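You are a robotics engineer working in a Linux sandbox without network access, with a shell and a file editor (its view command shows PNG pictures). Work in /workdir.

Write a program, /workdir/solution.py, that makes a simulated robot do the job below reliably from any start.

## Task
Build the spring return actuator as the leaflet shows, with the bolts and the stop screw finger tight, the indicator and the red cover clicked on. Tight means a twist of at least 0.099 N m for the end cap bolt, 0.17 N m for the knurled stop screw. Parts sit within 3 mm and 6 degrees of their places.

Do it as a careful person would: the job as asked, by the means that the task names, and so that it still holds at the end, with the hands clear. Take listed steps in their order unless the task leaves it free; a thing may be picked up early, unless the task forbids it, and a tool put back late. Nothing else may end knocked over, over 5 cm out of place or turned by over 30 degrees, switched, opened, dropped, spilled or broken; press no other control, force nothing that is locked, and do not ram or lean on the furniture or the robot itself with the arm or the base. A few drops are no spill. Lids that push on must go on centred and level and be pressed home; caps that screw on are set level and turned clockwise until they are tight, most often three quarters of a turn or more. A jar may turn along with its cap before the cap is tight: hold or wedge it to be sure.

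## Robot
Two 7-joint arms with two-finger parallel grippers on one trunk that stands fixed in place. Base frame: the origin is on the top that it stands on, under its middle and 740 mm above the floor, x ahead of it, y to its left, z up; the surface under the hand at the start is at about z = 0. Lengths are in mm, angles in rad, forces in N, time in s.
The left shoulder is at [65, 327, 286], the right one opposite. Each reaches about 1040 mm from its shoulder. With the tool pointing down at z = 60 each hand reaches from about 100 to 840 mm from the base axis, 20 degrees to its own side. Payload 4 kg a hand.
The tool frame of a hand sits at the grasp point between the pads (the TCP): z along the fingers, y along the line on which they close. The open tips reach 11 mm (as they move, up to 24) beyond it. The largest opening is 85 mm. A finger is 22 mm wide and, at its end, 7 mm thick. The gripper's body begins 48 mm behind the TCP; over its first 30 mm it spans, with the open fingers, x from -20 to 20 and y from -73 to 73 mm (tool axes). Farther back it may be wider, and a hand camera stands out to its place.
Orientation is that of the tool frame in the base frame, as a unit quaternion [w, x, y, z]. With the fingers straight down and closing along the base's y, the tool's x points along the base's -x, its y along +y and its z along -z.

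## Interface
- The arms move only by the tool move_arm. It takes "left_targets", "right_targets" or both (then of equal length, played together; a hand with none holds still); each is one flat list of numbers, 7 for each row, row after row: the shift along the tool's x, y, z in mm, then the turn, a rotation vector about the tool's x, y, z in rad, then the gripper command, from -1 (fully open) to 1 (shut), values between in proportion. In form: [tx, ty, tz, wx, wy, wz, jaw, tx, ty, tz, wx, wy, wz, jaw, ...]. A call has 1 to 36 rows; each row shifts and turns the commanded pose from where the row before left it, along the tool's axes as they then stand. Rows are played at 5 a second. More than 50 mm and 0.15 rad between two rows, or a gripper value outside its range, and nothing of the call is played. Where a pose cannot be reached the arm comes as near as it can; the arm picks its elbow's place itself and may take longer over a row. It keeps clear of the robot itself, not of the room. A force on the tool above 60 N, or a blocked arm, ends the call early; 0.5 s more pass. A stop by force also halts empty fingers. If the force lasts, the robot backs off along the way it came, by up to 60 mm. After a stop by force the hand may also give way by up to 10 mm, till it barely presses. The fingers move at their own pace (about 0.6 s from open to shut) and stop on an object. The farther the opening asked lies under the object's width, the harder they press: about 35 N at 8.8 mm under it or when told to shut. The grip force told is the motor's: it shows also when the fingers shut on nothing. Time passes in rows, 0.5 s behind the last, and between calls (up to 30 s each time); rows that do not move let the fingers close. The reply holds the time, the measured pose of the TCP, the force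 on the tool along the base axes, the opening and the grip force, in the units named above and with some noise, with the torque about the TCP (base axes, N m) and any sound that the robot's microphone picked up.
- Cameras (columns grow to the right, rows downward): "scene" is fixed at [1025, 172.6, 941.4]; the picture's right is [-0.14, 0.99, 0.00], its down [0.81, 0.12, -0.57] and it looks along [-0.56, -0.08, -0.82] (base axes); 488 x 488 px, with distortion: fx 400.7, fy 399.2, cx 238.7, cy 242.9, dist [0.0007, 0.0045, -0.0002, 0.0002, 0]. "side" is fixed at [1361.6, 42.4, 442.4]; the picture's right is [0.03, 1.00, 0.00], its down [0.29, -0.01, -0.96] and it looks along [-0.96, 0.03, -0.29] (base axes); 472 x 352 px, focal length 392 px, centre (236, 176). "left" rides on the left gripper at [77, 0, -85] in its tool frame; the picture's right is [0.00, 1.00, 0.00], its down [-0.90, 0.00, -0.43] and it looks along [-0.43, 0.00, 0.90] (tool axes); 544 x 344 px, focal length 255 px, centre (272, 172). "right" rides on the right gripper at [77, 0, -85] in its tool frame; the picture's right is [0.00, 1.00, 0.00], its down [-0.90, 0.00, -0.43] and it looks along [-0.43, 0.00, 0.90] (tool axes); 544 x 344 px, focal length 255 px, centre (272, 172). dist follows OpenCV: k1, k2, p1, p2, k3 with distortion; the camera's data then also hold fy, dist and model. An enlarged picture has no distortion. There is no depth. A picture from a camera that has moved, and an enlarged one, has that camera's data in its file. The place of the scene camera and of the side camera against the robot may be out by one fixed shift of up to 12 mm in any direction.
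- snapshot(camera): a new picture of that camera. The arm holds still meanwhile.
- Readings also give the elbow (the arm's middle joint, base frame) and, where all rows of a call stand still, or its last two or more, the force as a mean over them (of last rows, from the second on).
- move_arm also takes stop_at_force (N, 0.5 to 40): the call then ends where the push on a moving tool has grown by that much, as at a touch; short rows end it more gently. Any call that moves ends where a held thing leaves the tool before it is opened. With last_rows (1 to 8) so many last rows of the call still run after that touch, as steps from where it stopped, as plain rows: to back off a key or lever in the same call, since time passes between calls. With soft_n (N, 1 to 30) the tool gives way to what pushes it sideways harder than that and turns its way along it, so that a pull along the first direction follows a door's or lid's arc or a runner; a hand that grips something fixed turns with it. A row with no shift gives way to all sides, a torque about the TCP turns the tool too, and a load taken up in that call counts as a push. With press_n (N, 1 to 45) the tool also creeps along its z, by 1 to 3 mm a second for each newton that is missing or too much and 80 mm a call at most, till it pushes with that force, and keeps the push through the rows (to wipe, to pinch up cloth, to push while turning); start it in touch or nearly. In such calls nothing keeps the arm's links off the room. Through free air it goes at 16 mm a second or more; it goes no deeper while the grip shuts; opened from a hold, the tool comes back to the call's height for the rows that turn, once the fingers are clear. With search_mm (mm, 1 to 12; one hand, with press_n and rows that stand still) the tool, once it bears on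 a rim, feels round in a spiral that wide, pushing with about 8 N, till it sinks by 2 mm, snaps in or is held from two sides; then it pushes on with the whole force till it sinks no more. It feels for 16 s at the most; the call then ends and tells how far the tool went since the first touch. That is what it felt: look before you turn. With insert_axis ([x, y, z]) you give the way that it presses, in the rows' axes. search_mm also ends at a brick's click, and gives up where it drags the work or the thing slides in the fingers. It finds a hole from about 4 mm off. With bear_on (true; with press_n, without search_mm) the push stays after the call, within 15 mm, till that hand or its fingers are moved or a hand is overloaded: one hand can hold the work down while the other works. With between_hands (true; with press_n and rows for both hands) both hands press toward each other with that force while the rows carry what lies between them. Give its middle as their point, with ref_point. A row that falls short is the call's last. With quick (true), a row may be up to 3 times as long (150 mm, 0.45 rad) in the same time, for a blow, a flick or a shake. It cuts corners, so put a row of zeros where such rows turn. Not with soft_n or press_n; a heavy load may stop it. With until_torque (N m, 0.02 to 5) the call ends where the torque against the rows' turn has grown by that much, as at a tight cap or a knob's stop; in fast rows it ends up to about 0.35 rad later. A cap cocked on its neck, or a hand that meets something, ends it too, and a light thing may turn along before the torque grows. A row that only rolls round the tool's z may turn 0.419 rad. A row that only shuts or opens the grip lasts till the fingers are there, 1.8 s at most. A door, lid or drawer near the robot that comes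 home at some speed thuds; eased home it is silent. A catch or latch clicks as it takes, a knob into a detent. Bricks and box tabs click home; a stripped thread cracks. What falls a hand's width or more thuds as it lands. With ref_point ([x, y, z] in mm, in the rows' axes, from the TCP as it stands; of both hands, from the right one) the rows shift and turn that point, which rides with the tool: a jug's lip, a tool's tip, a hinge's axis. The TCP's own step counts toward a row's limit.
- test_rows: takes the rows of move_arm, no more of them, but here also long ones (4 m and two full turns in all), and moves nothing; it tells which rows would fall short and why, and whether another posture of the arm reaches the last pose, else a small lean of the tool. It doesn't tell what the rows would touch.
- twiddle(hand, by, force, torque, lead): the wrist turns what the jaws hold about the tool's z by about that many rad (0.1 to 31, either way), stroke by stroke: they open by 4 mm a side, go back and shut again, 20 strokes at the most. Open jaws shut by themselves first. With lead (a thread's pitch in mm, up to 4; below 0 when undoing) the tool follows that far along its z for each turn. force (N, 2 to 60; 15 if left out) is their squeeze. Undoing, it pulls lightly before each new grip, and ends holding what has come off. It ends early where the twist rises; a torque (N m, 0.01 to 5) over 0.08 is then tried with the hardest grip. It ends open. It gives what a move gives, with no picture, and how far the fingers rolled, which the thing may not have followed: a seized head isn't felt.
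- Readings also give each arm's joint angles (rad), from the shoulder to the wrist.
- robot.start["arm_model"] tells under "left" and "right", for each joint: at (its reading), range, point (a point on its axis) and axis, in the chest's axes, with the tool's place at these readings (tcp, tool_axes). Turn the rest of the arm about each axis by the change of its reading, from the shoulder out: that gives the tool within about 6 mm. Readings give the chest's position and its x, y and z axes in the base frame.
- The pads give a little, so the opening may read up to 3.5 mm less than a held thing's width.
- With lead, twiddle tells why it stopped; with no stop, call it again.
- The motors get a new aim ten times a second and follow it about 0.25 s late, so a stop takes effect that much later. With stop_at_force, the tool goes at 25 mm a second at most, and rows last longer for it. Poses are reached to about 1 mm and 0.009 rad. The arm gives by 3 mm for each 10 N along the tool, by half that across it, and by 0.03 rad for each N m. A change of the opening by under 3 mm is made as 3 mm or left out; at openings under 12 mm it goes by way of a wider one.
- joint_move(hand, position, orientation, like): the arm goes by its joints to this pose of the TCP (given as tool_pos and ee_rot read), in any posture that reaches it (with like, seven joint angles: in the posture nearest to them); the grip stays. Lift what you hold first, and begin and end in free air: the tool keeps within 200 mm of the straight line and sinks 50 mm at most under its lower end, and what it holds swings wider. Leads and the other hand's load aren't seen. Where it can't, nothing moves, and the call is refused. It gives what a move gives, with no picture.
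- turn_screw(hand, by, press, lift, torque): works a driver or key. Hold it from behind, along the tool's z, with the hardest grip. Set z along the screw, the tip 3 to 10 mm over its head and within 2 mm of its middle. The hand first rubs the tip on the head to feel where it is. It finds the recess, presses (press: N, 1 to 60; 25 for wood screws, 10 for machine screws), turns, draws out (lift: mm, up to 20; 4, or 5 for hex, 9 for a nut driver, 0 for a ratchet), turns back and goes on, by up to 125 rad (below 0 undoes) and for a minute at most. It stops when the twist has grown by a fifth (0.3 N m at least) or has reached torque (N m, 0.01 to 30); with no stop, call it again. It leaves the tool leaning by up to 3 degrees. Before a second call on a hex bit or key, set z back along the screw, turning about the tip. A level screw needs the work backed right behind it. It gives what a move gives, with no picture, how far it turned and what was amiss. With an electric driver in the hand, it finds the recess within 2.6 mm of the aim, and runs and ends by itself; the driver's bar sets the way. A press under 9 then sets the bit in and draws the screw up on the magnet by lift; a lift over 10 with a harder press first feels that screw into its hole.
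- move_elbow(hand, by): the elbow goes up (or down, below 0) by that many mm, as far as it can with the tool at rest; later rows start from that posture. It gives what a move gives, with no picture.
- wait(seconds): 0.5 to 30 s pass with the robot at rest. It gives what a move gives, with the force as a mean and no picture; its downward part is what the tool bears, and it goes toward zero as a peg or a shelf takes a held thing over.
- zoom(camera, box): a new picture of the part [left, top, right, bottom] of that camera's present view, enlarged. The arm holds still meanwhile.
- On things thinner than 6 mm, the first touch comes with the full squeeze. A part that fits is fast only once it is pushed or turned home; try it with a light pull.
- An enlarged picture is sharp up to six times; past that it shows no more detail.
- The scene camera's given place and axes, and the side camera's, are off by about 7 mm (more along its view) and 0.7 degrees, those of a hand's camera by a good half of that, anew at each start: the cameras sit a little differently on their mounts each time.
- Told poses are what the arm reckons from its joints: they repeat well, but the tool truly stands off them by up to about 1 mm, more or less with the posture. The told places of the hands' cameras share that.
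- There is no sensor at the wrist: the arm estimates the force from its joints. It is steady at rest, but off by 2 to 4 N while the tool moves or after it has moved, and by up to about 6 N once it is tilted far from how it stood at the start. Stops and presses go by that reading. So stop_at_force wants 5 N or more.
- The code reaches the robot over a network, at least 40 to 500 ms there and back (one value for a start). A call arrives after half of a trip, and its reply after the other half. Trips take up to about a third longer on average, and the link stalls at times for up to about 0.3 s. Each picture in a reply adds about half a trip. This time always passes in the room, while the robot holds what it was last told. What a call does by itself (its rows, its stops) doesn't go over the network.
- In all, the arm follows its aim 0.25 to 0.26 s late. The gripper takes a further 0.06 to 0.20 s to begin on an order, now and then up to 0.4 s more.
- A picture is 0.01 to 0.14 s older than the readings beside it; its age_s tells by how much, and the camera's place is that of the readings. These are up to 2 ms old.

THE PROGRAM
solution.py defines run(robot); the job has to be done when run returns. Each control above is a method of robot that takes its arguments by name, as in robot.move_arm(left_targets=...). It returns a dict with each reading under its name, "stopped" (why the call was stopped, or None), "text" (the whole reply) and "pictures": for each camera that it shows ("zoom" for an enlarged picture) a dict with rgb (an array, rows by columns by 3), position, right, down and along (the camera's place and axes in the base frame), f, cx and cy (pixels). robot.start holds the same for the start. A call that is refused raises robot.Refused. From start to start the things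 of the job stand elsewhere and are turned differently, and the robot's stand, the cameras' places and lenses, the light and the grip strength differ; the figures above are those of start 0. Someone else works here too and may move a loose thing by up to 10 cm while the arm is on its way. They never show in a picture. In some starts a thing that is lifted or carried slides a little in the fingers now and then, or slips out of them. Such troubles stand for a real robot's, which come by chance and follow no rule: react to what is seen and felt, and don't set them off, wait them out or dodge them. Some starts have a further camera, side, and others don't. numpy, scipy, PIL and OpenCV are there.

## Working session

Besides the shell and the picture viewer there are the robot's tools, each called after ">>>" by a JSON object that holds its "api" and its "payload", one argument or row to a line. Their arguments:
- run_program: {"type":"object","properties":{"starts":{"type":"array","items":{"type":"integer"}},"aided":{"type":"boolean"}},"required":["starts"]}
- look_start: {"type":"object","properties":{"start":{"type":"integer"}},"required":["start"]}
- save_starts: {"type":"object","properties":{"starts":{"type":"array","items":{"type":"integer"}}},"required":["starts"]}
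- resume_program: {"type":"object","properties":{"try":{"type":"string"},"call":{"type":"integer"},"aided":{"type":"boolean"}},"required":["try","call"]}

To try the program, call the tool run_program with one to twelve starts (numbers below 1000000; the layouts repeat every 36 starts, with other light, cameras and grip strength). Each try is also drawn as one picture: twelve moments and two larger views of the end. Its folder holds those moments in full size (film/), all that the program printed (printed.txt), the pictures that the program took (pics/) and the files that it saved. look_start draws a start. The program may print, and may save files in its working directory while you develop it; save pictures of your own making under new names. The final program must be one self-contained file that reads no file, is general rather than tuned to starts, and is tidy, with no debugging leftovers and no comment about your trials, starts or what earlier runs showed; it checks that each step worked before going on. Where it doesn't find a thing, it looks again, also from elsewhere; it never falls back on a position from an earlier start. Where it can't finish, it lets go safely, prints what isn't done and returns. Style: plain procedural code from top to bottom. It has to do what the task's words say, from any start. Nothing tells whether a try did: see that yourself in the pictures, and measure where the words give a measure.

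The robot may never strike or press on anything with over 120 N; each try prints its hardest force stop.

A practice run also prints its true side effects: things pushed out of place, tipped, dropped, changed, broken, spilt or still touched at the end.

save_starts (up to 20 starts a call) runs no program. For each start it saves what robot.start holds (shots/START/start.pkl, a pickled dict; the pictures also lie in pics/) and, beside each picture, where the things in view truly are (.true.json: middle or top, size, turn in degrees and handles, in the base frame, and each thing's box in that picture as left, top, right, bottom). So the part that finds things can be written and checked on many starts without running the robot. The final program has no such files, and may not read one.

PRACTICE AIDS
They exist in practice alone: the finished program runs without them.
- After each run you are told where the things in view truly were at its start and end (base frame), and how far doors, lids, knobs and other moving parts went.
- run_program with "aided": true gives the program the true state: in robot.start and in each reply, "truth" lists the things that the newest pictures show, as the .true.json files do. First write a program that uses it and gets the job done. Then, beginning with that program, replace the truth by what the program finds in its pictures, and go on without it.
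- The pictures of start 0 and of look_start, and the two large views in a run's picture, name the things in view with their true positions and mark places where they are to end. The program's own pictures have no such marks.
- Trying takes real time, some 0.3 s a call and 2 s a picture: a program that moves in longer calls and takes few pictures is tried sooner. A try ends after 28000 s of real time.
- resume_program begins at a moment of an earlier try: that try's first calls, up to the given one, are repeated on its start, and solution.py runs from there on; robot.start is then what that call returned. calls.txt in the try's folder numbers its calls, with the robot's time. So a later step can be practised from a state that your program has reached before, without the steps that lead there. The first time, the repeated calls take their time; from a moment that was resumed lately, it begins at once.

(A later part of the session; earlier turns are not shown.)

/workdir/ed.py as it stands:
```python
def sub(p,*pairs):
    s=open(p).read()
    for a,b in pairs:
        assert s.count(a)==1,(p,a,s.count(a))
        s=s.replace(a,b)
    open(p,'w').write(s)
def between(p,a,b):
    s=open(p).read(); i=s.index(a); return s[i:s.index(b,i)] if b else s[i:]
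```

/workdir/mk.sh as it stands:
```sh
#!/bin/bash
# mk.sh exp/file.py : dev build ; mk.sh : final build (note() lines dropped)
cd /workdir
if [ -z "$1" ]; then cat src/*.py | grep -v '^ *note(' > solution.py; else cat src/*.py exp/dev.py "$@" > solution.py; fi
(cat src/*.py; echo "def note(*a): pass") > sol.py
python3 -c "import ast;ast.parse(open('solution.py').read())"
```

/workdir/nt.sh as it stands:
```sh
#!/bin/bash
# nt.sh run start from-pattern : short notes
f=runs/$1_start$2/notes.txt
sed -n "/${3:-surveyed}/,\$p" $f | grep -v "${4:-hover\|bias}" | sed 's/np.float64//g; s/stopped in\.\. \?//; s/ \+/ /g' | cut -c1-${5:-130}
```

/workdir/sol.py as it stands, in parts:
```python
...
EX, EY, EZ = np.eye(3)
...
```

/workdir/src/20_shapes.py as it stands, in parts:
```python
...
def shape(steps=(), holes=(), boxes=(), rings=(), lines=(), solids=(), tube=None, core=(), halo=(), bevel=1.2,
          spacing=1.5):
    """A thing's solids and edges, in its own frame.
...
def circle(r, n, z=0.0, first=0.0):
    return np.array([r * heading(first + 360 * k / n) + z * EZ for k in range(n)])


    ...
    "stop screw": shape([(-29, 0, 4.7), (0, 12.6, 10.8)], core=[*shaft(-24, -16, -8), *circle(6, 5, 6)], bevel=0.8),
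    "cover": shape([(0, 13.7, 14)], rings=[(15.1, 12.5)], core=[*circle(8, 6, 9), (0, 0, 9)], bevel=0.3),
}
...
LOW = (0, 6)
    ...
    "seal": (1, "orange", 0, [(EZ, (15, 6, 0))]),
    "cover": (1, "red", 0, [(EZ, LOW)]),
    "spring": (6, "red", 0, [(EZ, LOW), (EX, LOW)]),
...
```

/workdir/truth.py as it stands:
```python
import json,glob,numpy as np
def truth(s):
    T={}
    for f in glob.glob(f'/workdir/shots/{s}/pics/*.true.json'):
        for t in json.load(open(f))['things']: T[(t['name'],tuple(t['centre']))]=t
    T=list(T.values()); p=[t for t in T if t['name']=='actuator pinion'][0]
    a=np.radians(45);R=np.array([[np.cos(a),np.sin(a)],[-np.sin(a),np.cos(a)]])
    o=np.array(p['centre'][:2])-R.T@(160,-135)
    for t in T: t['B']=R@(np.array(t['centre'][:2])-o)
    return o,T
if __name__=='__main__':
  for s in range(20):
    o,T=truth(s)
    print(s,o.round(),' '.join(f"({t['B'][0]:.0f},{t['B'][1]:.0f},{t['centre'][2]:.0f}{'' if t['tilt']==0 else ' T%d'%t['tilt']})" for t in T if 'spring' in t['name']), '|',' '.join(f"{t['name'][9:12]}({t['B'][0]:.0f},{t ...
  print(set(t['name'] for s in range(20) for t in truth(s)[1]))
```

```bash
cd /workdir; cat > /tmp/e.py <<'EOF'
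from ed import *
sub('src/20_shapes.py', ('''    "cover": shape([(0, 13.7, 14)], rings=[(15.1, 12.5)], core=[*circle(8, 6, 9), (0, 0, 9)], bevel=0.3),''',
'''    "cover": shape([(0, 13.7, 14)], [(0, 0, 0, 11.2, -1)], rings=[(15.1, 12.5)], core=[*circle(8, 6, 9), (0, 0, 9)],
                   bevel=0.3),'''),
 ('''"cover": (1, "red", 0, [(EZ, LOW)]),''','''"cover": (1, "red", 0, [(EZ, LOW), (-EZ, LOW), (EX, LOW)]),'''))
EOF
python3 /tmp/e.py; A=pinion,bush,collar,indicator; B=piston,spring,spring,spring,spring,spring,spring; C=seal,end_cap,bolts,washer,stop_screw,cover
python3 mkdrop.py 1 1:$A 2:$A 4:$B 5:$B 7:$C 10:$C 11:$C; ./mk.sh exp/drop.py
```

```text
(no output)
```

>>> {"api": "run_program", "payload": {
  "starts": [1,2,4,5,7,10,11],
  "aided": true
}}

```text
start 1: the program ran to its end; ended at 1042 s after 550 calls; force stops 0; side effects: none; picture: runs/020_start1/film.png
truly, at the start (base frame, mm): actuator pinion middle [573.0, 149.0, 19.0], turned 45.0 degrees; pinion bush middle [609.0, 194.0, 23.0], turned 45.0 degrees; thrust collar middle [650.0, 227.0, 21.0], turned 45.0 degrees; actuator piston middle [489.0, 61.0, 18.0], turned -173.0 degrees; return spring middle [467.0, -85.0, 19.0], turned 127.0 degrees; return spring middle [131.0, 71.0, 19.0], turned -138.0 degrees; return spring middle [315.0, -150.0, 19.0], turned -86.0 degrees; return spring middle [456.0, -124.0, 19.0], turned 3.0 degrees; return spring middle [292.0, 18.0, 19.0], turned 168.0 degrees; return spring middle [237.0, 55.0, 19.0], turned 0.0 degrees; end cap seal middle [138.0, -67.0, 17.0], turned 45.0 degrees; actuator end cap middle [167.0, 175.0, 26.0], turned -163.0 degrees; sealing washer middle [517.0, 260.0, 16.0], turned 45.0 degrees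; indicator cap middle [689.0, 265.0, 25.0], turned 45.0 degrees; end cap bolt middle [430.0, 275.0, 34.0], turned 45.0 degrees; end cap bolt middle [462.0, 307.0, 34.0], turned 45.0 degrees
truly, at the end (base frame, mm): 
pinion ok, bush FAILED, collar FAILED, indicator ok

start 2: the program ran to its end; ended at 810 s after 372 calls; force stops 0; side effects: act collar on the floor; picture: runs/020_start2/film.png
truly, at the start (base frame, mm): actuator pinion middle [573.0, 219.0, 19.0], turned 45.0 degrees; pinion bush middle [609.0, 265.0, 23.0], turned 45.0 degrees; thrust collar middle [650.0, 297.0, 21.0], turned 45.0 degrees; actuator piston middle [335.0, 44.0, 50.0], turned 153.0 degrees; return spring middle [185.0, -215.0, 19.0], turned 134.0 degrees; return spring middle [117.0, -107.0, 19.0], turned 166.0 degrees; return spring middle [459.0, -51.0, 19.0], turned -68.0 degrees; return spring middle [447.0, 59.0, 19.0], turned -179.0 degrees; return spring middle [196.0, 250.0, 19.0], turned 97.0 degrees; return spring middle [462.0, 193.0, 19.0], turned -23.0 degrees; end cap seal middle [138.0, 4.0, 17.0], turned 45.0 degrees; actuator end cap middle [141.0, 165.0, 26.0], turned -146.0 degrees; sealing washer middle [517.0, 331.0, 16.0], turned 45.0 degrees; indicator cap middle [689.0, 335.0, 25.0], turned 45.0 degrees; end cap bolt middle [430.0, 345.0, 34.0], turned 45.0 degrees; end cap bolt middle [462.0, 378.0, 34.0], turned 45.0 degrees
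truly, at the end (base frame, mm): actuator pinion middle [375.0, 191.0, 100.0], turned 45.0 degrees; pinion bush middle [397.0, 169.0, 100.0], turned -135.0 degrees; thrust collar middle [2399.0, 1570.0, -725.0], turned -144.0 degrees; actuator piston middle [335.0, 44.0, 50.0], turned 153.0 degrees; return spring middle [185.0, -215.0, 19.0], turned 134.0 degrees; return spring middle [117.0, -107.0, 19.0], turned 166.0 degrees; return spring middle [459.0, -51.0, 19.0], turned -68.0 degrees; return spring middle [445.0, 56.0, 19.0], turned -177.0 degrees; return spring middle [196.0, 250.0, 19.0], turned 97.0 degrees; return spring middle [462.0, 193.0, 19.0], turned -23.0 degrees; end cap seal middle [138.0, 4.0, 17.0], turned 45.0 degrees; actuator end cap middle [141.0, 165.0, 26.0], turned -146.0 degrees; sealing washer middle [517.0, 331.0, 16.0], turned 45.0 degrees; indicator cap middle [459.0, 82.0, 19.0], turned -123.0 degrees; end cap bolt middle [430.0, 345.0, 34.0], turned 45.0 degrees; end cap bolt middle [462.0, 378.0, 34.0], turned 45.0 degrees
pinion ok, bush ok, collar FAILED, indicator FAILED

start 4: the program ran to its end; ended at 471 s after 192 calls; force stops 0; side effects: none; picture: runs/020_start4/film.png
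truly, at the start (base frame, mm): actuator pinion middle [573.0, 149.0, 19.0], turned 45.0 degrees; pinion bush middle [609.0, 194.0, 23.0], turned 45.0 degrees; thrust collar middle [650.0, 227.0, 21.0], turned 45.0 degrees; actuator piston middle [242.0, -286.0, 18.0], turned 62.0 degrees; return spring middle [243.0, -2.0, 19.0], turned -161.0 degrees; return spring middle [62.0, -201.0, 19.0], turned -135.0 degrees; return spring middle [408.0, 13.0, 19.0], turned 171.0 degrees; return spring middle [227.0, 63.0, 19.0], turned -131.0 degrees; return spring middle [463.0, -31.0, 19.0], turned -47.0 degrees; return spring middle [575.0, 53.0, 19.0], turned -142.0 degrees; end cap seal middle [133.0, -62.0, 17.0], turned 46.0 degrees; actuator end cap middle [203.0, 174.0, 26.0], turned -14.0 degrees; sealing washer middle [517.0, 260.0, 16.0], turned 45.0 degrees; indicator cap middle [689.0, 265.0, 25.0], turned 45.0 degrees; end cap bolt middle [430.0, 275.0, 34.0], turned 45.0 degrees; end cap bolt middle [462.0, 307.0, 34.0], turned 45.0 degrees
truly, at the end (base frame, mm): actuator pinion middle [573.0, 149.0, 19.0], turned 45.0 degrees; pinion bush middle [609.0, 194.0, 23.0], turned 45.0 degrees; thrust collar middle [650.0, 227.0, 21.0], turned 45.0 degrees; actuator piston middle [242.0, -286.0, 18.0], turned 62.0 degrees; return spring middle [243.0, -2.0, 19.0], turned -161.0 degrees; return spring middle [62.0, -201.0, 19.0], turned -135.0 degrees; return spring middle [408.0, 13.0, 19.0], turned 171.0 degrees; return spring middle [227.0, 63.0, 19.0], turned -131.0 degrees; return spring middle [463.0, -31.0, 19.0], turned -47.0 degrees; return spring middle [575.0, 53.0, 19.0], turned -142.0 degrees; end cap seal middle [133.0, -62.0, 17.0], turned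 46.0 degrees; actuator end cap middle [203.0, 174.0, 26.0], turned -14.0 degrees; sealing washer middle [517.0, 260.0, 16.0], turned 45.0 degrees; indicator cap middle [689.0, 265.0, 25.0], turned 45.0 degrees; end cap bolt middle [430.0, 275.0, 34.0], turned 45.0 degrees; end cap bolt middle [462.0, 307.0, 34.0], turned 45.0 degrees
piston FAILED

start 5: the program ran to its end; ended at 1264 s after 644 calls; force stops 0; side effects: none; picture: runs/020_start5/film.png
truly, at the start (base frame, mm): actuator pinion middle [573.0, 219.0, 19.0], turned 45.0 degrees; pinion bush middle [609.0, 265.0, 23.0], turned 45.0 degrees; thrust collar middle [650.0, 297.0, 21.0], turned 45.0 degrees; actuator piston middle [421.0, -29.0, 18.0], turned 35.0 degrees; return spring middle [177.0, 141.0, 19.0], turned 43.0 degrees; return spring middle [470.0, 83.0, 19.0], turned -133.0 degrees; return spring middle [226.0, -12.0, 19.0], turned 111.0 degrees; return spring middle [315.0, -117.0, 19.0], turned -4.0 degrees; return spring middle [275.0, -132.0, 19.0], turned -101.0 degrees; return spring middle [208.0, 49.0, 19.0], turned 74.0 degrees; end cap seal middle [134.0, 9.0, 17.0], turned 44.0 degrees; actuator end cap middle [189.0, 255.0, 26.0], turned -54.0 degrees; sealing washer middle [517.0, 331.0, 16.0], turned 45.0 degrees; indicator cap middle [689.0, 335.0, 25.0], turned 45.0 degrees; end cap bolt middle [430.0, 345.0, 34.0], turned 45.0 degrees; end cap bolt middle [462.0, 378.0, 34.0], turned 45.0 degrees
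truly, at the end (base frame, mm): actuator pinion middle [573.0, 219.0, 19.0], turned 45.0 degrees; pinion bush middle [609.0, 265.0, 23.0], turned 45.0 degrees; thrust collar middle [650.0, 297.0, 21.0], turned 45.0 degrees; actuator piston middle [364.0, 201.0, 125.0], turned 45.0 degrees; return spring middle [340.0, 208.0, 163.0], turned -26.0 degrees; return spring middle [388.0, 195.0, 163.0], turned -61.0 degrees; return spring middle [371.0, 178.0, 163.0], turned -72.0 degrees; return spring middle [347.0, 184.0, 163.0], turned -56.0 degrees; return spring middle [358.0, 226.0, 163.0], turned -22.0 degrees; return spring middle [382.0, 220.0, 163.0], turned 13.0 degrees; end cap seal middle [134.0, 9.0, 17.0], turned 44.0 degrees; actuator end cap middle [189.0, 255.0, 26.0], turned -54.0 degrees; sealing washer middle [517.0, 331.0, 16.0], turned 45.0 degrees; indicator cap middle [689.0, 335.0, 25.0], turned 45.0 degrees; end cap bolt middle [430.0, 345.0, 34.0], turned 45.0 degrees; end cap bolt middle [462.0, 378.0, 34.0], turned 45.0 degrees
piston ok, spring ok, spring ok, spring ok, spring ok, spring ok, spring ok

start 7: the program ran to its end; ended at 387 s after 224 calls; force stops 0; side effects: none; picture: runs/020_start7/film.png
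truly, at the start (base frame, mm): actuator pinion middle [573.0, 149.0, 19.0], turned 45.0 degrees; pinion bush middle [609.0, 194.0, 23.0], turned 45.0 degrees; thrust collar middle [650.0, 227.0, 21.0], turned 45.0 degrees; actuator piston middle [347.0, -209.0, 18.0], turned 168.0 degrees; return spring middle [495.0, -74.0, 19.0], turned -65.0 degrees; return spring middle [223.0, 77.0, 19.0], turned -7.0 degrees; return spring middle [312.0, 21.0, 19.0], turned -15.0 degrees; return spring middle [219.0, -85.0, 19.0], turned 96.0 degrees; return spring middle [100.0, -145.0, 19.0], turned -47.0 degrees; return spring middle [180.0, 23.0, 19.0], turned -150.0 degrees; end cap seal middle [138.0, -67.0, 17.0], turned 45.0 degrees; actuator end cap middle [239.0, 248.0, 26.0], turned -123.0 degrees; sealing washer middle [517.0, 260.0, 16.0], turned 45.0 degrees; indicator cap middle [689.0, 265.0, 25.0], turned 45.0 degrees; end cap bolt middle [430.0, 275.0, 34.0], turned 45.0 degrees; end cap bolt middle [462.0, 307.0, 34.0], turned 45.0 degrees
truly, at the end (base frame, mm): actuator pinion middle [573.0, 149.0, 19.0], turned 45.0 degrees; pinion bush middle [609.0, 194.0, 23.0], turned 45.0 degrees; thrust collar middle [650.0, 227.0, 21.0], turned 45.0 degrees; actuator piston middle [347.0, -209.0, 18.0], turned 168.0 degrees; return spring middle [495.0, -74.0, 19.0], turned -65.0 degrees; return spring middle [223.0, 77.0, 19.0], turned -7.0 degrees; return spring middle [308.0, 20.0, 19.0], turned -28.0 degrees; return spring middle [219.0, -85.0, 19.0], turned 96.0 degrees; return spring middle [100.0, -145.0, 19.0], turned -47.0 degrees; return spring middle [180.0, 23.0, 19.0], turned -150.0 degrees; end cap seal middle [364.0, 131.0, 153.0], turned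 -12.0 degrees; actuator end cap middle [263.0, 428.0, 29.0], turned 116.0 degrees; sealing washer middle [517.0, 260.0, 16.0], turned 45.0 degrees; indicator cap middle [689.0, 265.0, 25.0], turned 45.0 degrees; end cap bolt middle [430.0, 275.0, 34.0], turned 45.0 degrees; end cap bolt middle [462.0, 307.0, 34.0], turned 45.0 degrees
seal ok, end cap FAILED

start 10: the program ran to its end; ended at 538 s after 349 calls; force stops 0; side effects: none; picture: runs/020_start10/film.png
truly, at the start (base frame, mm): actuator pinion middle [573.0, 148.0, 19.0], turned 45.0 degrees; pinion bush middle [610.0, 194.0, 23.0], turned 45.0 degrees; thrust collar middle [651.0, 226.0, 21.0], turned 45.0 degrees; actuator piston middle [230.0, -144.0, 28.0], turned 28.0 degrees; return spring middle [191.0, 55.0, 19.0], turned -88.0 degrees; return spring middle [318.0, 49.0, 19.0], turned 136.0 degrees; return spring middle [116.0, -247.0, 19.0], turned 94.0 degrees; return spring middle [192.0, -314.0, 19.0], turned -167.0 degrees; return spring middle [368.0, -126.0, 19.0], turned 31.0 degrees; return spring middle [262.0, -298.0, 19.0], turned 27.0 degrees; end cap seal middle [138.0, -67.0, 17.0], turned 45.0 degrees; actuator end cap middle [229.0, 233.0, 26.0], turned 20.0 degrees; sealing washer middle [518.0, 260.0, 16.0], turned 45.0 degrees; indicator cap middle [689.0, 264.0, 25.0], turned 45.0 degrees; end cap bolt middle [430.0, 274.0, 34.0], turned 45.0 degrees; end cap bolt middle [462.0, 307.0, 34.0], turned 45.0 degrees
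truly, at the end (base frame, mm): actuator pinion middle [573.0, 148.0, 19.0], turned 45.0 degrees; pinion bush middle [610.0, 194.0, 23.0], turned 45.0 degrees; thrust collar middle [651.0, 226.0, 21.0], turned 45.0 degrees; actuator piston middle [230.0, -144.0, 28.0], turned 28.0 degrees; return spring middle [191.0, 55.0, 19.0], turned -88.0 degrees; return spring middle [325.0, 58.0, 18.0], turned 142.0 degrees; return spring middle [116.0, -247.0, 19.0], turned 94.0 degrees; return spring middle [192.0, -314.0, 19.0], turned -167.0 degrees; return spring middle [368.0, -126.0, 19.0], turned 31.0 degrees; return spring middle [262.0, -298.0, 19.0], turned 27.0 degrees; end cap seal middle [365.0, 131.0, 152.0], turned 113.0 degrees; actuator end cap middle [128.0, 204.0, 26.0], turned 144.0 degrees; sealing washer middle [518.0, 260.0, 16.0], turned 45.0 degrees; indicator cap middle [689.0, 264.0, 25.0], turned 45.0 degrees; end cap bolt middle [430.0, 274.0, 34.0], turned 45.0 degrees; end cap bolt middle [462.0, 307.0, 34.0], turned 45.0 degrees
seal ok, end cap FAILED

start 11: the program ran to its end; ended at 2712 s after 1127 calls; force stops 0; side effects: act stop on the floor; picture: runs/020_start11/film.png
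truly, at the start (base frame, mm): actuator pinion middle [573.0, 219.0, 19.0], turned 45.0 degrees; pinion bush middle [609.0, 265.0, 23.0], turned 45.0 degrees; thrust collar middle [650.0, 297.0, 21.0], turned 45.0 degrees; actuator piston middle [239.0, 83.0, 18.0], turned -22.0 degrees; return spring middle [444.0, 131.0, 19.0], turned 35.0 degrees; return spring middle [183.0, 155.0, 19.0], turned -151.0 degrees; return spring middle [86.0, -107.0, 19.0], turned -19.0 degrees; return spring middle [278.0, -168.0, 19.0], turned -66.0 degrees; return spring middle [89.0, 185.0, 19.0], turned 8.0 degrees; return spring middle [414.0, 61.0, 19.0], turned 105.0 degrees; end cap seal middle [138.0, 4.0, 17.0], turned 45.0 degrees; actuator end cap middle [222.0, 291.0, 26.0], turned 23.0 degrees; sealing washer middle [517.0, 331.0, 16.0], turned 45.0 degrees; indicator cap middle [689.0, 335.0, 25.0], turned 45.0 degrees; end cap bolt middle [430.0, 345.0, 34.0], turned 45.0 degrees; end cap bolt middle [462.0, 378.0, 34.0], turned 45.0 degrees
truly, at the end (base frame, mm): actuator pinion middle [573.0, 219.0, 19.0], turned 45.0 degrees; pinion bush middle [609.0, 265.0, 23.0], turned 45.0 degrees; thrust collar middle [650.0, 297.0, 21.0], turned 45.0 degrees; actuator piston middle [239.0, 82.0, 18.0], turned -22.0 degrees; return spring middle [444.0, 131.0, 19.0], turned 35.0 degrees; return spring middle [183.0, 155.0, 19.0], turned -151.0 degrees; return spring middle [86.0, -107.0, 19.0], turned -19.0 degrees; return spring middle [278.0, -168.0, 19.0], turned -66.0 degrees; return spring middle [89.0, 185.0, 19.0], turned 8.0 degrees; return spring middle [414.0, 61.0, 19.0], turned 105.0 degrees; actuator end cap middle [364.0, 202.0, 180.0], turned -45.0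 degrees; sealing washer middle [457.0, 275.0, 2.0], turned -60.0 degrees; indicator cap middle [689.0, 335.0, 25.0], turned 45.0 degrees; end cap bolt middle [415.0, 202.0, 177.0], turned 14.0 degrees; end cap bolt middle [451.0, 291.0, 5.0], turned 92.0 degrees; end cap bolt middle [495.0, 410.0, 34.0], turned 45.0 degrees
seal ok, end cap ok, bolts FAILED, washer FAILED, stop screw FAILED, cover FAILED
```

```bash
cd /workdir; for s in 1 2; do echo == $s; ./nt.sh 020 $s surveyed 'hover\|bias\|slide\|pushed\|press\|thud' 130 | awk '!seen[substr($0,index($0,"]"),32)]++ || NR<0' | head -60; done
```

```text
== 1
[67 t=118] surveyed missing ['leaflet']
[71 t=126] inspected pinion B[ 159.88 -135.38 18.55] T90.0 z@-90 x@-0.1 0.57 0.58
[71 t=126] grasp pinion ((80, 5, 22.5, 180, 0), (0.7), 31.6)
[82 t=142] DROP pinion 0.23 B[ 122.59 -139.12 121.48] T89.7 z@-90 x@85.9
Trying again: dropped for a test.
[90 t=152] not there pinion B[ 95.92 -140.26 15. ] T89.9 z@-90 x@67.5 0.00
[113 t=186] inspected pinion B[ -4.61 -147.29 12.79] T90.0 z@-104 x@-14.5 0.52 0.53
[128 t=207] guarded pinion 0.50 None
[136 t=216] measured pinion [-0.27 -0.28 13.91] [-0.02 -0.09 -0. ] 0.72
[151 t=237] measured pinion [-0.6 -0.07 -0.06] [-0.06 -0.32 0. ] 0.69
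[155 t=243] inspected bush B[ 218.63 -129.18 23.15] T90.0 z@-90 x@-179.7 0.64 0.66
[155 t=243] grasp bush ((80, 5, 1.9, 180, 0), (3.1), 47.4)
[165 t=258] DROP bush 0.33 B[ 143.68 -134.89 104.84] T90.3 z@-90 x@-112.7
[175 t=271] not there bush B[ 114.19 -134.3 15. ] T90.0 z@-90 x@-157.7 0.00
[197 t=305] inspected bush B[ -1.02 -112.86 14.88] T180.0 z@-54 x@-44.5 0.52 0.53
[197 t=305] grasp bush None
Trying again: the bush can't be gripped where it lies.
[202 t=333] inspected bush B[ -0.94 -113.12 15.02] T180.0 z@118 x@-44.5 0.53 0.52
[207 t=361] inspected bush B[ -4.23 -110.65 14.32] T180.0 z@-167 x@-44.6 0.51 0.52
[212 t=390] not there bush B[ -1.09 -108.64 11.05] T178.4 z@119 x@-44.5 0.74
[234 t=423] inspected bush B[ -1.07 -108.47 10.7 ] T180.0 z@-103 x@-44.5 0.66 0.69
[239 t=451] not there bush B[ -1.04 -108.43 10.84] T178.9 z@41 x@-44.5 0.69
[261 t=485] inspected bush B[ -1.1 -108.46 10.57] T180.0 z@77 x@-44.5 0.68 0.70
[266 t=513] not there bush B[ -1.22 -108.43 10.84] T178.8 z@60 x@-44.5 0.71
[288 t=547] inspected bush B[ -0.89 -113.16 14.95] T180.0 z@114 x@-44.5 0.50 0.50
[293 t=573] inspected bush B[ -0.77 -112.92 14.6 ] T180.0 z@-57 x@-44.5 0.52 0.53
[298 t=601] inspected bush B[ -0.87 -112.48 14.53] T180.0 z@-97 x@-44.5 0.54 0.54
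[304 t=654] FAILED bush the bush could not be fitted
[310 t=662] inspected collar B[ 269.99 -135.39 20.83] T90.0 z@90 x@-0.3 0.60 0.60
[310 t=662] grasp collar ((90, 5, -3.1, 180, 15), (2.4), 43.4)
[321 t=681] DROP collar 0.62 B[ 101.07 -128.96 127.11] T89.3 z@-90 x@4.7
[330 t=694] inspected collar B[ 102.94 -107.15 4.29] T0.0 z@62 x@-45.6 0.68 0.71
[330 t=694] grasp collar ((50, 8, -3.1, 180, 15), (8.2), 43.4)
[346 t=732] guarded collar -3.60 None
[353 t=741] measured collar [ 0.52 -0.3 -2.92] [ 0.12 0.03 -0. ] 0.49
[365 t=758] measured collar [ 0.53 -0.03 -2.42] [ 0.11 -0.13 -0. ] 0.30
[369 t=768] measured collar [ 1.02 0.2 -1.85] [ 0.05 -0.08 0. ] 0.23
[373 t=779] inspected collar B[ -0.26 -52.13 98.69] T90.0 z@-88 x@2.4 0.54 0.55
[373 t=779] grasp collar None
[373 t=779] set up collar (110, 8, -18, 0, 0) B[-192.47 -10.53 14.7 ] T90.0 z@75 x@-149.0 6.54
 !! [382] move_arm [] stopped in row 4 (left hand): the held thing left the tool; the commanded pose is now the measured one
Trying again: a move was cut short (stopped in row 4 (left hand): the held thing left the tool; the commanded pose is now the meas
[389 t=816] not there collar B[ -0.37 -52.96 15. ] T90.3 z@93 x@67.5 0.00
[461 t=907] FAILED collar no collar was found
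[466 t=918] told apart 0.56 2
[466 t=918] inspected indicator B[ 323.67 -134.8 24.43] T90.0 z@-89 x@0.7 0.72 0.72
[466 t=918] grasp indicator ((90, 5, -7, 180, 90), (0.2), 51.4)
[477 t=932] DROP indicator 0.22 B[ 249.69 -149.98 111.93] T90.0 z@-90 x@0.3
[486 t=943] told apart 0.5 2
[486 t=943] inspected indicator B[ 245.35 -151.75 25.36] T90.0 z@-87 x@3.3 0.78 0.79
[501 t=963] guarded indicator 2.20 the force on the tool changed 
 !! [503] move_arm ['heard: snap'] None
[513 t=977] measured indicator [-0.26 0.18 0.87] [-0.64 0.03 2.82] 0.82
[529 t=998] measured indicator [ 0.16 -0.03 0.58] [-0.65 -0.17 -0.36] 0.80
[550 t=1042] measured indicator [0.05 0.36 0.56] [-0.47 -0. -1.46] 0.83
real 1123 cpu 349
== 2
[42 t=66] surveyed missing []
[46 t=101] inspected pinion B[ 160.35 -134.96 18.35] T90.0 z@-90 x@180.0 0.60 0.61
[46 t=101] grasp pinion ((80, 5, 22.5, 180, 0), (0.8), 31.6)
[56 t=114] DROP pinion 0.50 B[ 79.97 -141.14 137.04] T90.0 z@-90 x@176.0
Trying again: dropped for a test.
[64 t=124] inspected pinion B[ 76.57 -154.61 12.52] T90.0 z@-89 x@-179.3 0.67 0.67
[78 t=145] guarded pinion 0.10 None
[86 t=154] measured pinion [-0.75 -0.04 13.94] [-0.19 -0.34 0. ] 0.69
[102 t=175] measured pinion [-0.74 -0.29 -0.1 ] [-0.01 -0.55 -0. ] 0.67
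[106 t=181] inspected bush B[ 218.59 -129. 22.72] T90.0 z@-90 x@0.4 0.59 0.59
[106 t=181] grasp bush ((80, 8, 1.9, 180, 0), (2.8), 47.4)
[118 t=197] DROP bush 0.61 B[ 80.35 -131.37 101.99] T89.9 z@-90 x@72.6
[128 t=208] inspected bush B[ 88.29 -88.53 10.66] T0.0 z@51 x@-45.6 0.57 0.58
[128 t=208] grasp bush ((50, 8, 1.9, 180, 345), (6.3), 47.4)
[145 t=244] guarded bush 6.90 the force on the tool changed
[156 t=256] measured bush [ 0.19 -0.29 5.84] [-0.67 -0.05 -0. ] 0.55
 !! [171] move_arm [] stopped in row 3 (right hand): the held thing left the tool; the commanded pose is now the measured one
[179 t=298] measured bush [-0.25 -0.26 0.17] [-0.07 -0.37 0. ] 0.60
[184 t=305] inspected collar B[ 270.19 -135.02 20.66] T90.0 z@-90 x@179.5 0.61 0.62
[184 t=305] grasp collar ((90, 5, -3.1, 180, 0), (3.0), 43.4)
[196 t=321] DROP collar 0.11 B[ 240.61 -140.62 101.15] T89.9 z@-90 x@112.4
[206 t=332] not there collar B[ 208.94 -145.46 15. ] T89.9 z@-90 x@112.4 0.00
[278 t=418] FAILED collar no collar was found
[283 t=428] told apart 0.55 2
[283 t=428] inspected indicator B[ 324.14 -134.73 24.41] T90.0 z@-91 x@-0.6 0.67 0.71
[283 t=428] grasp indicator ((90, 5, -7, 180, 90), (0.2), 51.4)
[294 t=442] DROP indicator 0.53 B[ 144.42 -154.31 104.28] T89.7 z@-90 x@-0.1
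[304 t=454] not there indicator B[ 113.82 -149.47 15. ] T89.7 z@-90 x@-0.1 0.00
[327 t=489] inspected indicator B[ -16.88 -151.91 18.91] T90.0 z@-78 x@-167.8 0.80 0.82
[327 t=489] grasp indicator None
Trying again: the indicator can't be gripped where it lies.
[332 t=524] told apart 0.56 2
[332 t=524] inspected indicator B[ -16.96 -152.21 18.82] T90.0 z@-77 x@-167.4 0.73 0.75
[337 t=560] told apart 0.26 2
[337 t=560] inspected indicator B[ -16.85 -151.67 18.55] T90.0 z@-78 x@-168.0 0.77 0.78
[343 t=597] inspected indicator B[ -17. -151.9 18.61] T90.0 z@-78 x@-167.8 0.77 0.77
[348 t=632] told apart 0.23 2
[348 t=632] inspected indicator B[ -16.82 -151.74 18.85] T90.0 z@-78 x@-168.0 0.80 0.80
[354 t=670] inspected indicator B[ -16.99 -151.98 18.88] T90.0 z@-78 x@-167.8 0.81 0.82
[359 t=705] told apart 0.29 2
[359 t=705] inspected indicator B[ -16.77 -151.5 18.43] T90.0 z@-78 x@-168.0 0.75 0.74
[365 t=742] inspected indicator B[ -17.24 -151.7 18.63] T90.0 z@-78 x@-167.7 0.76 0.78
[370 t=778] told apart 0.25 2
[370 t=778] inspected indicator B[ -16.69 -151.97 18.87] T90.0 z@-78 x@-167.9 0.83 0.82
[371 t=809] FAILED indicator the indicator could not be fitted
real 3269 cpu 2565
```

```bash
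cd /workdir; for s in 4 7 10; do echo == $s; ./nt.sh 020 $s surveyed 'hover\|bias\|slide\|pushed\|press\|thud\|measured' 130 | head -32; done
```

```text
== 4
[42 t=87] surveyed missing []
[46 t=124] told apart 0.51 2
[46 t=124] inspected piston B[-398.61 -212.71 35.67] T44.8 z@-163 x@16.6 0.79 0.78
[46 t=124] grasp piston ((40, 5, 2, 180, 0), (3.6), 30)
Trying again: no clear way leads to a pose.
[61 t=160] told apart 0.28 2
[61 t=160] inspected piston B[-398.45 -212.7 36.18] T44.9 z@-163 x@16.8 0.77 0.76
[61 t=160] grasp piston ((40, 5, 2, 180, 0), (3.6), 30)
Trying again: no clear way leads to a pose.
[76 t=196] told apart 0.26 2
[76 t=196] inspected piston B[-398.36 -212.79 36.28] T44.8 z@-163 x@16.9 0.75 0.75
[76 t=196] grasp piston ((40, 5, 2, 180, 0), (3.6), 30)
Trying again: no clear way leads to a pose.
[91 t=231] told apart 0.28 2
[91 t=231] inspected piston B[-398.36 -212.9 36.11] T44.9 z@-163 x@16.8 0.76 0.76
[91 t=231] grasp piston ((40, 5, 2, 180, 0), (3.6), 30)
Trying again: no clear way leads to a pose.
[106 t=267] told apart 0.25 2
[106 t=267] inspected piston B[-398.46 -212.73 36.21] T44.9 z@-163 x@16.7 0.74 0.74
[106 t=267] grasp piston ((40, 5, 2, 180, 0), (3.6), 30)
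Trying again: no clear way leads to a pose.
[121 t=302] told apart 0.29 2
[121 t=302] inspected piston B[-398.31 -212.61 36.14] T44.9 z@-163 x@16.6 0.73 0.73
[121 t=302] grasp piston ((40, 5, 2, 180, 0), (3.6), 30)
Trying again: no clear way leads to a pose.
[136 t=339] told apart 0.56 2
[136 t=339] inspected piston B[-398.16 -213.14 36.29] T44.9 z@-163 x@16.5 0.79 0.78
[136 t=339] grasp piston ((40, 5, 2, 180, 0), (3.6), 30)
Trying again: no clear way leads to a pose.
[151 t=374] told apart 0.26 2
[151 t=374] inspected piston B[-398.21 -212.77 36.24] T44.9 z@-163 x@16.9 0.75 0.76
[151 t=374] grasp piston ((40, 5, 2, 180, 0), (3.6), 30)
== 7
[43 t=77] surveyed missing []
[47 t=113] inspected seal B[-299.61 20.35 17.87] T0.0 z@89 x@-45.6 0.98 0.98
[47 t=113] grasp seal ((0, 0, -2.8, 0, 180), (0.6), 18.6)
[57 t=134] DROP seal 0.64 B[-105.22 -27.24 178.68] T0.3 z@173 x@67.7
Trying again: dropped for a test.
[67 t=148] not there seal B[-77.64 -18.48 15. ] T0.3 z@173 x@67.7 0.00
[91 t=184] inspected seal B[-125.3 -193.62 6.04] T4.3 z@-67 x@-45.5 0.62 0.98
[91 t=184] grasp seal ((0, 0, -2.8, 0, 315), (1.1), 18.6)
[107 t=209] guarded seal 0.90 None
[131 t=248] inspected end cap B[ -5.06 170.97 0.5 ] T0.0 z@156 x@-168.1 0.74 0.74
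[131 t=248] grasp end cap ((20, 2.5, 38.5, 0, 120), (1.7), 43.6)
[142 t=268] DROP end cap 0.84 B[ 5.07 24.46 219.21] T0.1 z@-62 x@-177.8
Trying again: dropped for a test.
[150 t=279] not there end cap B[-0.09 -3.49 15. ] T0.1 z@-84 x@-178.2 0.00
[223 t=381] FAILED end cap no end cap was found
real 451 cpu 86
== 10
[41 t=70] surveyed missing []
[45 t=104] inspected seal B[-300.13 19.9 16.88] T0.0 z@174 x@-45.6 0.93 0.93
[45 t=104] grasp seal ((0, 0, -2.8, 0, 270), (0.8), 18.6)
[55 t=118] DROP seal 0.52 B[-141.41 -35.52 166.68] T0.1 z@-157 x@7.7
Trying again: dropped for a test.
[64 t=130] inspected seal B[-141.55 -33.08 5.03] T4.3 z@85 x@-45.3 0.56 0.97
[64 t=130] grasp seal ((0, 0, -2.8, 0, 225), (1.4), 18.6)
[80 t=152] guarded seal 0.00 None
[103 t=187] inspected end cap B[-23.03 167.86 -0.36] T0.0 z@123 x@-25.2 0.72 0.72
[103 t=187] grasp end cap ((20, 2.5, 38.5, 0, 345), (1.8), 43.6)
[114 t=205] DROP end cap 0.80 B[ 5.48 33.07 214.49] T0.7 z@55 x@-78.2
Trying again: dropped for a test.
[122 t=217] not there end cap B[ 1.54 4.75 15. ] T0.7 z@51 x@-78.1 0.00
[175 t=296] not there end cap B[-103.73 215.62 47.37] T89.8 z@-171 x@-9.1 0.19
[227 t=367] inspected end cap B[-115.51 218.33 15.07] T0.0 z@-139 x@9.2 0.56 0.55
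[227 t=367] grasp end cap ((20, 0, 38.5, 0, 240), (2.5), 43.6)
Trying again: the fingers did not close on the end cap.
[241 t=389] inspected end cap B[-115.67 218.35 15.41] T0.0 z@93 x@9.2 0.57 0.57
[241 t=389] grasp end cap ((20, 0, 38.5, 0, 240), (2.5), 43.6)
Trying again: the fingers did not close on the end cap.
[255 t=408] inspected end cap B[-115.54 218.24 15.49] T0.0 z@111 x@9.2 0.57 0.57
[255 t=408] grasp end cap ((20, 0, 38.5, 0, 240), (2.5), 43.6)
Trying again: the fingers did not close on the end cap.
[269 t=427] inspected end cap B[-115.76 218.42 15.38] T0.0 z@88 x@99.2 0.56 0.56
[269 t=427] grasp end cap ((20, 0, 38.5, 0, 150), (2.5), 43.6)
Trying again: the fingers did not close on the end cap.
[283 t=446] inspected end cap B[-115.95 218.46 15.48] T0.0 z@66 x@-170.8 0.56 0.55
[283 t=446] grasp end cap ((20, 0, 38.5, 0, 60), (2.5), 43.6)
Trying again: the fingers did not close on the end cap.
[297 t=465] inspected end cap B[-115.52 218.32 15.4 ] T0.0 z@76 x@-170.9 0.56 0.55
[297 t=465] grasp end cap ((20, 0, 38.5, 0, 60), (2.5), 43.6)
Trying again: the fingers did not close on the end cap.
```

```bash
cd /workdir; ./nt.sh 020 11 'inspected bolt' 'hover\|bias\|slide\|pushed\|press\|thud' 120 | awk '{k=$0; sub(/^\[[^]]*\] /,"",k); k=substr(k,1,24); if (c[k]++<2) print}' | head -70; ./nt.sh 020 5 'DROP' 'hover\|bias\|slide\|pushed\|press\|thud\|measured\|guarded\|Trying again: dropped' 110 | head -50
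```

```text
[375 t=718] inspected bolt B[147.84 54.69 53.32] T0.0 z@-66 x@0.9 0.68 0.67
[375 t=718] grasp bolt ((0, 0, -1.5, 0, 270), (0.2), 27)
[386 t=737] DROP bolt 0.73 B[ 76.05 -24.31 266.72] T0.3 z@-105 x@21.8
Trying again: dropped for a test.
[394 t=750] not there bolt B[ 57.59 -32.01 15. ] T0.3 z@-105 x@21.8 0.00
[448 t=851] not there bolt B[ 74.49 -29.09 60.13] T8.2 z@-94 x@-12.6 0.40
[473 t=898] inspected bolt B[ 74.63 -22.81 60.82] T0.0 z@-11 x@-32.7 0.73 0.72
[473 t=898] grasp bolt ((20, 2.5, -4.5, 0, 30), (1.3), 27)
[489 t=934] guarded bolt 1.00 None
[496 t=945] measured bolt [-0.55 -0.09 6.1 ] [ 0. 0.26 -1.16] 0.67
[501 t=955] inspected bolt B[193.58 54.83 53.14] T0.0 z@8 x@0.6 0.68 0.71
[501 t=955] grasp bolt ((0, 0, -1.5, 0, 330), (0.1), 27)
[512 t=973] DROP bolt 0.74 B[ 24.22 12.09 306.14] T0.1 z@133 x@-33.4
Trying again: dropped for a test.
[520 t=986] not there bolt B[ 0.67 18.39 15. ] T0.1 z@133 x@-33.4 0.00
[545 t=1032] inspected bolt B[110.26 15.07 5.71] T87.0 z@135 x@-43.4 0.66 0.63
[545 t=1032] grasp bolt None
Trying again: the bolt can't be gripped where it lies.
[551 t=1070] inspected bolt B[110.56 14.96 5.73] T87.0 z@135 x@-42.1 0.63 0.63
[551 t=1070] grasp bolt None
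Trying again: the bolt can't be gripped where it lies.
[558 t=1110] inspected bolt B[110.48 14.85 5.9 ] T87.0 z@135 x@-36.4 0.63 0.64
[564 t=1148] inspected bolt B[110.52 14.91 5.99] T87.0 z@135 x@-51.1 0.66 0.66
[571 t=1188] inspected bolt B[110.65 14.64 6.24] T87.0 z@135 x@-54.0 0.63 0.64
[577 t=1226] inspected bolt B[110.61 14.84 6.24] T87.0 z@135 x@-70.4 0.64 0.64
[584 t=1265] inspected bolt B[110.81 14.85 5.99] T87.0 z@135 x@-76.3 0.61 0.62
[590 t=1303] inspected bolt B[110.8 14.94 6.02] T87.0 z@135 x@-66.5 0.62 0.62
[597 t=1343] inspected bolt B[110.37 14.82 6.2 ] T87.0 z@135 x@-48.0 0.65 0.65
[598 t=1375] FAILED bolts the bolt could not be fitted
[604 t=1384] inspected washer B[199.79 -16.6 14.99] T0.0 z@-63 x@-45.6 0.95 0.95
[604 t=1384] grasp washer ((0, 0, -2.8, 0, 270), (1.1), 34.6)
[615 t=1403] DROP washer 0.53 B[100.84 -39.18 212.69] T0.4 z@-100 x@8.0
[626 t=1420] inspected washer B[105.17 -30.33 1.37] T0.0 z@-111 x@-45.6 0.51 0.50
[626 t=1420] grasp washer ((0, 5, -0.6, 180, 180), (6.8), 34.6)
Trying again: the fingers did not close on the washer.
[644 t=1469] inspected washer B[104.88 -29.47 0.85] T0.0 z@-39 x@-45.6 0.92 0.91
[644 t=1469] grasp washer None
Trying again: the washer can't be gripped where it lies.
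[651 t=1509] inspected washer B[104.98 -29.62 1.16] T0.0 z@-69 x@-45.6 0.92 0.94
[651 t=1509] grasp washer ((0, 5, -0.6, 180, 180), (7.1), 34.6)
Trying again: the fingers did not close on the washer.
[669 t=1556] inspected washer B[105.33 -25.37 1.18] T0.0 z@-41 x@-45.6 0.88 0.84
[669 t=1556] grasp washer ((0, 8, -0.6, 180, 135), (8.2), 34.6)
[687 t=1601] inspected washer B[118.01 -14.72 1.31] T0.0 z@-59 x@-45.6 0.91 0.92
[706 t=1653] inspected washer B[117.87 -14.47 1.13] T0.0 z@-70 x@-0.0 0.96 0.96
[725 t=1705] inspected washer B[118.45 -15.31 0.91] T0.0 z@-68 x@-0.0 0.96 0.94
[744 t=1756] inspected washer B[117.71 -13.9 0.96] T0.0 z@-69 x@-45.6 0.93 0.93
[744 t=1756] grasp washer ((0, 8, -0.6, 0, 30), (11.7), 34.6)
[763 t=1810] inspected washer B[118.7 -15.65 1.32] T0.0 z@-72 x@-0.0 0.96 0.96
[773 t=1846] FAILED washer the washer could not be fitted
[782 t=1861] inspected stop screw B[ -7.79 -151.95 10.79] T90.0 z@172 x@-98.0 0.60 0.61
[782 t=1861] grasp stop screw ((60, 2.5, -5, 0, 0), (6.0), 35.6)
[795 t=1892] DROP stop screw 0.70 B[ 15.75 -63.93 303.54] T41.1 z@114 x@-136.5
[803 t=1906] not there stop screw B[ 13.92 -50.07 15. ] T41.1 z@114 x@-136.5 0.00
[875 t=2024] FAILED stop screw no stop screw was found
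[882 t=2040] inspected cover B[ 113.86 -143.72 -0.09] T0.0 z@-132 x@-45.6 0.97 0.97
[882 t=2040] grasp cover ((0, 0, 4, 180, 180), (1.8), 42)
[894 t=2062] DROP cover 0.32 B[ 79.66 -111.29 163.21] T0.3 z@51 x@-23.9
[903 t=2076] inspected cover B[ 73.92 -118.23 14.39] T180.0 z@139 x@-44.4 0.92 0.93
[903 t=2076] grasp cover None
[903 t=2076] set up cover (130, 8, -6, 0, 345) B[ 37.88 -127.36 14. ] T90.0 z@135 x@45.0 7.52
[928 t=2149] inspected cover B[ 35.91 -130.88 13.51] T90.0 z@135 x@45.5 0.87 0.86
[928 t=2149] grasp cover None
[928 t=2149] set up cover (90, 5, 4, 0, 0) B[ 37.88 -127.36 14. ] T90.0 z@135 x@0.0 0.17
[954 t=2222] inspected cover B[ 41.53 -123.65 13.77] T90.0 z@134 x@44.0 0.94 0.95
[954 t=2222] set up cover (90, 5, 1.5, 0, 0) B[ 37.88 -127.36 14. ] T90.0 z@135 x@0.0 0.43
[979 t=2294] inspected cover B[ 36.34 -128.87 13.8 ] T90.0 z@134 x@43.8 0.94 0.95
[979 t=2294] set up cover (90, 5, 4, 0, 0) B[ 37.88 -127.36 14. ] T90.0 z@135 x@0.0 0.24
[1004 t=2364] inspected cover B[ 40.77 -124.42 13.62] T90.0 z@136 x@45.6 0.93 0.93
[1030 t=2437] inspected cover B[ 41.16 -123.45 13.75] T90.0 z@135 x@44.8 0.95 0.94
[58 t=136] DROP piston 0.70 B[ -4.04 -46.32 271.21] T16.1 z@-147 x@-1.2
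[67 t=148] not there piston B[ 3.06 -25.64 15. ] T16.1 z@-147 x@-1.2 0.00
[119 t=260] told apart 0.21 2
[122 t=267] told apart 0.21 3
[124 t=272] told apart 0.25 4
[124 t=272] inspected piston B[ 59.59 -244.22 36.01] T44.9 z@-158 x@21.2 0.74 0.74
[124 t=272] grasp piston ((20, 2.5, 2, 0, 0), (2.6), 30)
[169 t=352] inspected spring B[-219.02 2.63 18.36] T0.0 z@-89 x@-45.7 0.96 0.97
[169 t=352] grasp spring ((0, 0, 8, 0, 210), (0.4), 29.6)
[181 t=373] DROP spring 0.84 B[-11.26 -18.72 243.66] T0.4 z@-143 x@76.0
[190 t=385] not there spring B[11.49 -8.59 15. ] T0.2 z@52 x@75.9 0.00
[216 t=425] inspected spring B[ 34.73 -115.42 7.31] T90.0 z@80 x@170.0 0.83 0.89
[216 t=425] grasp spring ((70, 2.5, -4, 180, 0), (8.2), 29.6)
[248 t=486] inspected spring B[-175.31 89.78 17.93] T0.0 z@-78 x@-45.7 0.97 0.96
[248 t=486] grasp spring ((10, 0, 2, 0, 255), (1.4), 29.6)
[260 t=504] DROP spring 0.54 B[-96.07 29.93 170.04] T0.4 z@-154 x@24.9
[269 t=516] not there spring B[-72.17 22.16 15. ] T0.5 z@-167 x@24.8 0.00
[294 t=554] inspected spring B[-229.76 26.03 10.29] T83.8 z@-177 x@-0.5 0.65 0.64
[294 t=554] grasp spring ((70, 2.5, -4, 0, 0), (8.6), 29.6)
[326 t=622] inspected spring B[-249.06 -53.34 17.97] T0.0 z@-62 x@-45.6 0.92 0.93
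[326 t=622] grasp spring ((0, 0, 8, 0, 210), (0.2), 29.6)
[337 t=640] DROP spring 0.37 B[-154.19 -67.49 152.47] T0.1 z@103 x@28.0
[345 t=652] not there spring B[-126.89 -66.27 15. ] T0.1 z@103 x@28.4 0.00
[370 t=690] inspected spring B[-139.42 46.6 7.66] T90.0 z@84 x@-6.3 0.74 0.76
[370 t=690] grasp spring ((60, 0, -4, 0, 0), (7.5), 29.6)
[399 t=752] inspected spring B[-299.36 -172.68 18.11] T0.0 z@102 x@-45.7 0.95 0.94
[399 t=752] grasp spring ((0, 0, 8, 0, 210), (1.8), 29.6)
[411 t=783] DROP spring 0.79 B[-22.58 -40.15 225.12] T0.5 z@-134 x@94.9
[422 t=797] not there spring B[ -5.61 -15.35 15. ] T0.2 z@134 x@94.9 0.00
[478 t=883] inspected spring B[-133.32 -271.38 7.46] T90.0 z@78 x@168.1 0.82 0.83
[478 t=883] grasp spring ((70, 2.5, 2, 0, 0), (9.3), 29.6)
[510 t=948] inspected spring B[-260.45 -189.84 18.06] T0.0 z@-82 x@-45.7 0.93 0.93
[510 t=948] grasp spring ((0, 0, 8, 0, 210), (1.5), 29.6)
[522 t=975] DROP spring 0.08 B[-235.32 -184.43 114.26] T0.1 z@138 x@4.7
[531 t=987] inspected spring B[-265.33 -199.87 7.7 ] T90.0 z@-152 x@117.8 0.58 0.59
[531 t=987] grasp spring ((70, 2.5, 2, 0, 0), (8.7), 29.6)
Trying again: the spring is not where it was.
[545 t=1020] inspected spring B[-260.84 -194.88 7.26] T90.0 z@20 x@-70.1 0.78 0.79
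[545 t=1020] grasp spring ((60, 0, -4, 0, 0), (9.1), 29.6)
[575 t=1081] inspected spring B[ -9.65 -158.85 18.27] T0.0 z@-64 x@-45.7 0.97 0.97
[575 t=1081] grasp spring ((0, 0, 8, 0, 180), (1.8), 29.6)
[587 t=1116] DROP spring 0.24 B[ 1.79 -130.59 138.67] T0.1 z@125 x@7.1
[596 t=1131] inspected spring B[ 49.59 -136.96 8.37] T90.0 z@121 x@31.1 0.70 0.77
[596 t=1131] grasp spring None
[596 t=1131] set up spring (60, 0, -4, 180, 0) B[-180.42 12.19 19. ] T0.0 z@32 x@-165.7 8.53
[621 t=1209] inspected spring B[-180.07 12.31 17.8 ] T0.0 z@-161 x@-45.7 0.97 0.96
[621 t=1209] grasp spring ((0, 0, 8, 0, 180), (2.4), 29.6)
real 1248 cpu 320
```

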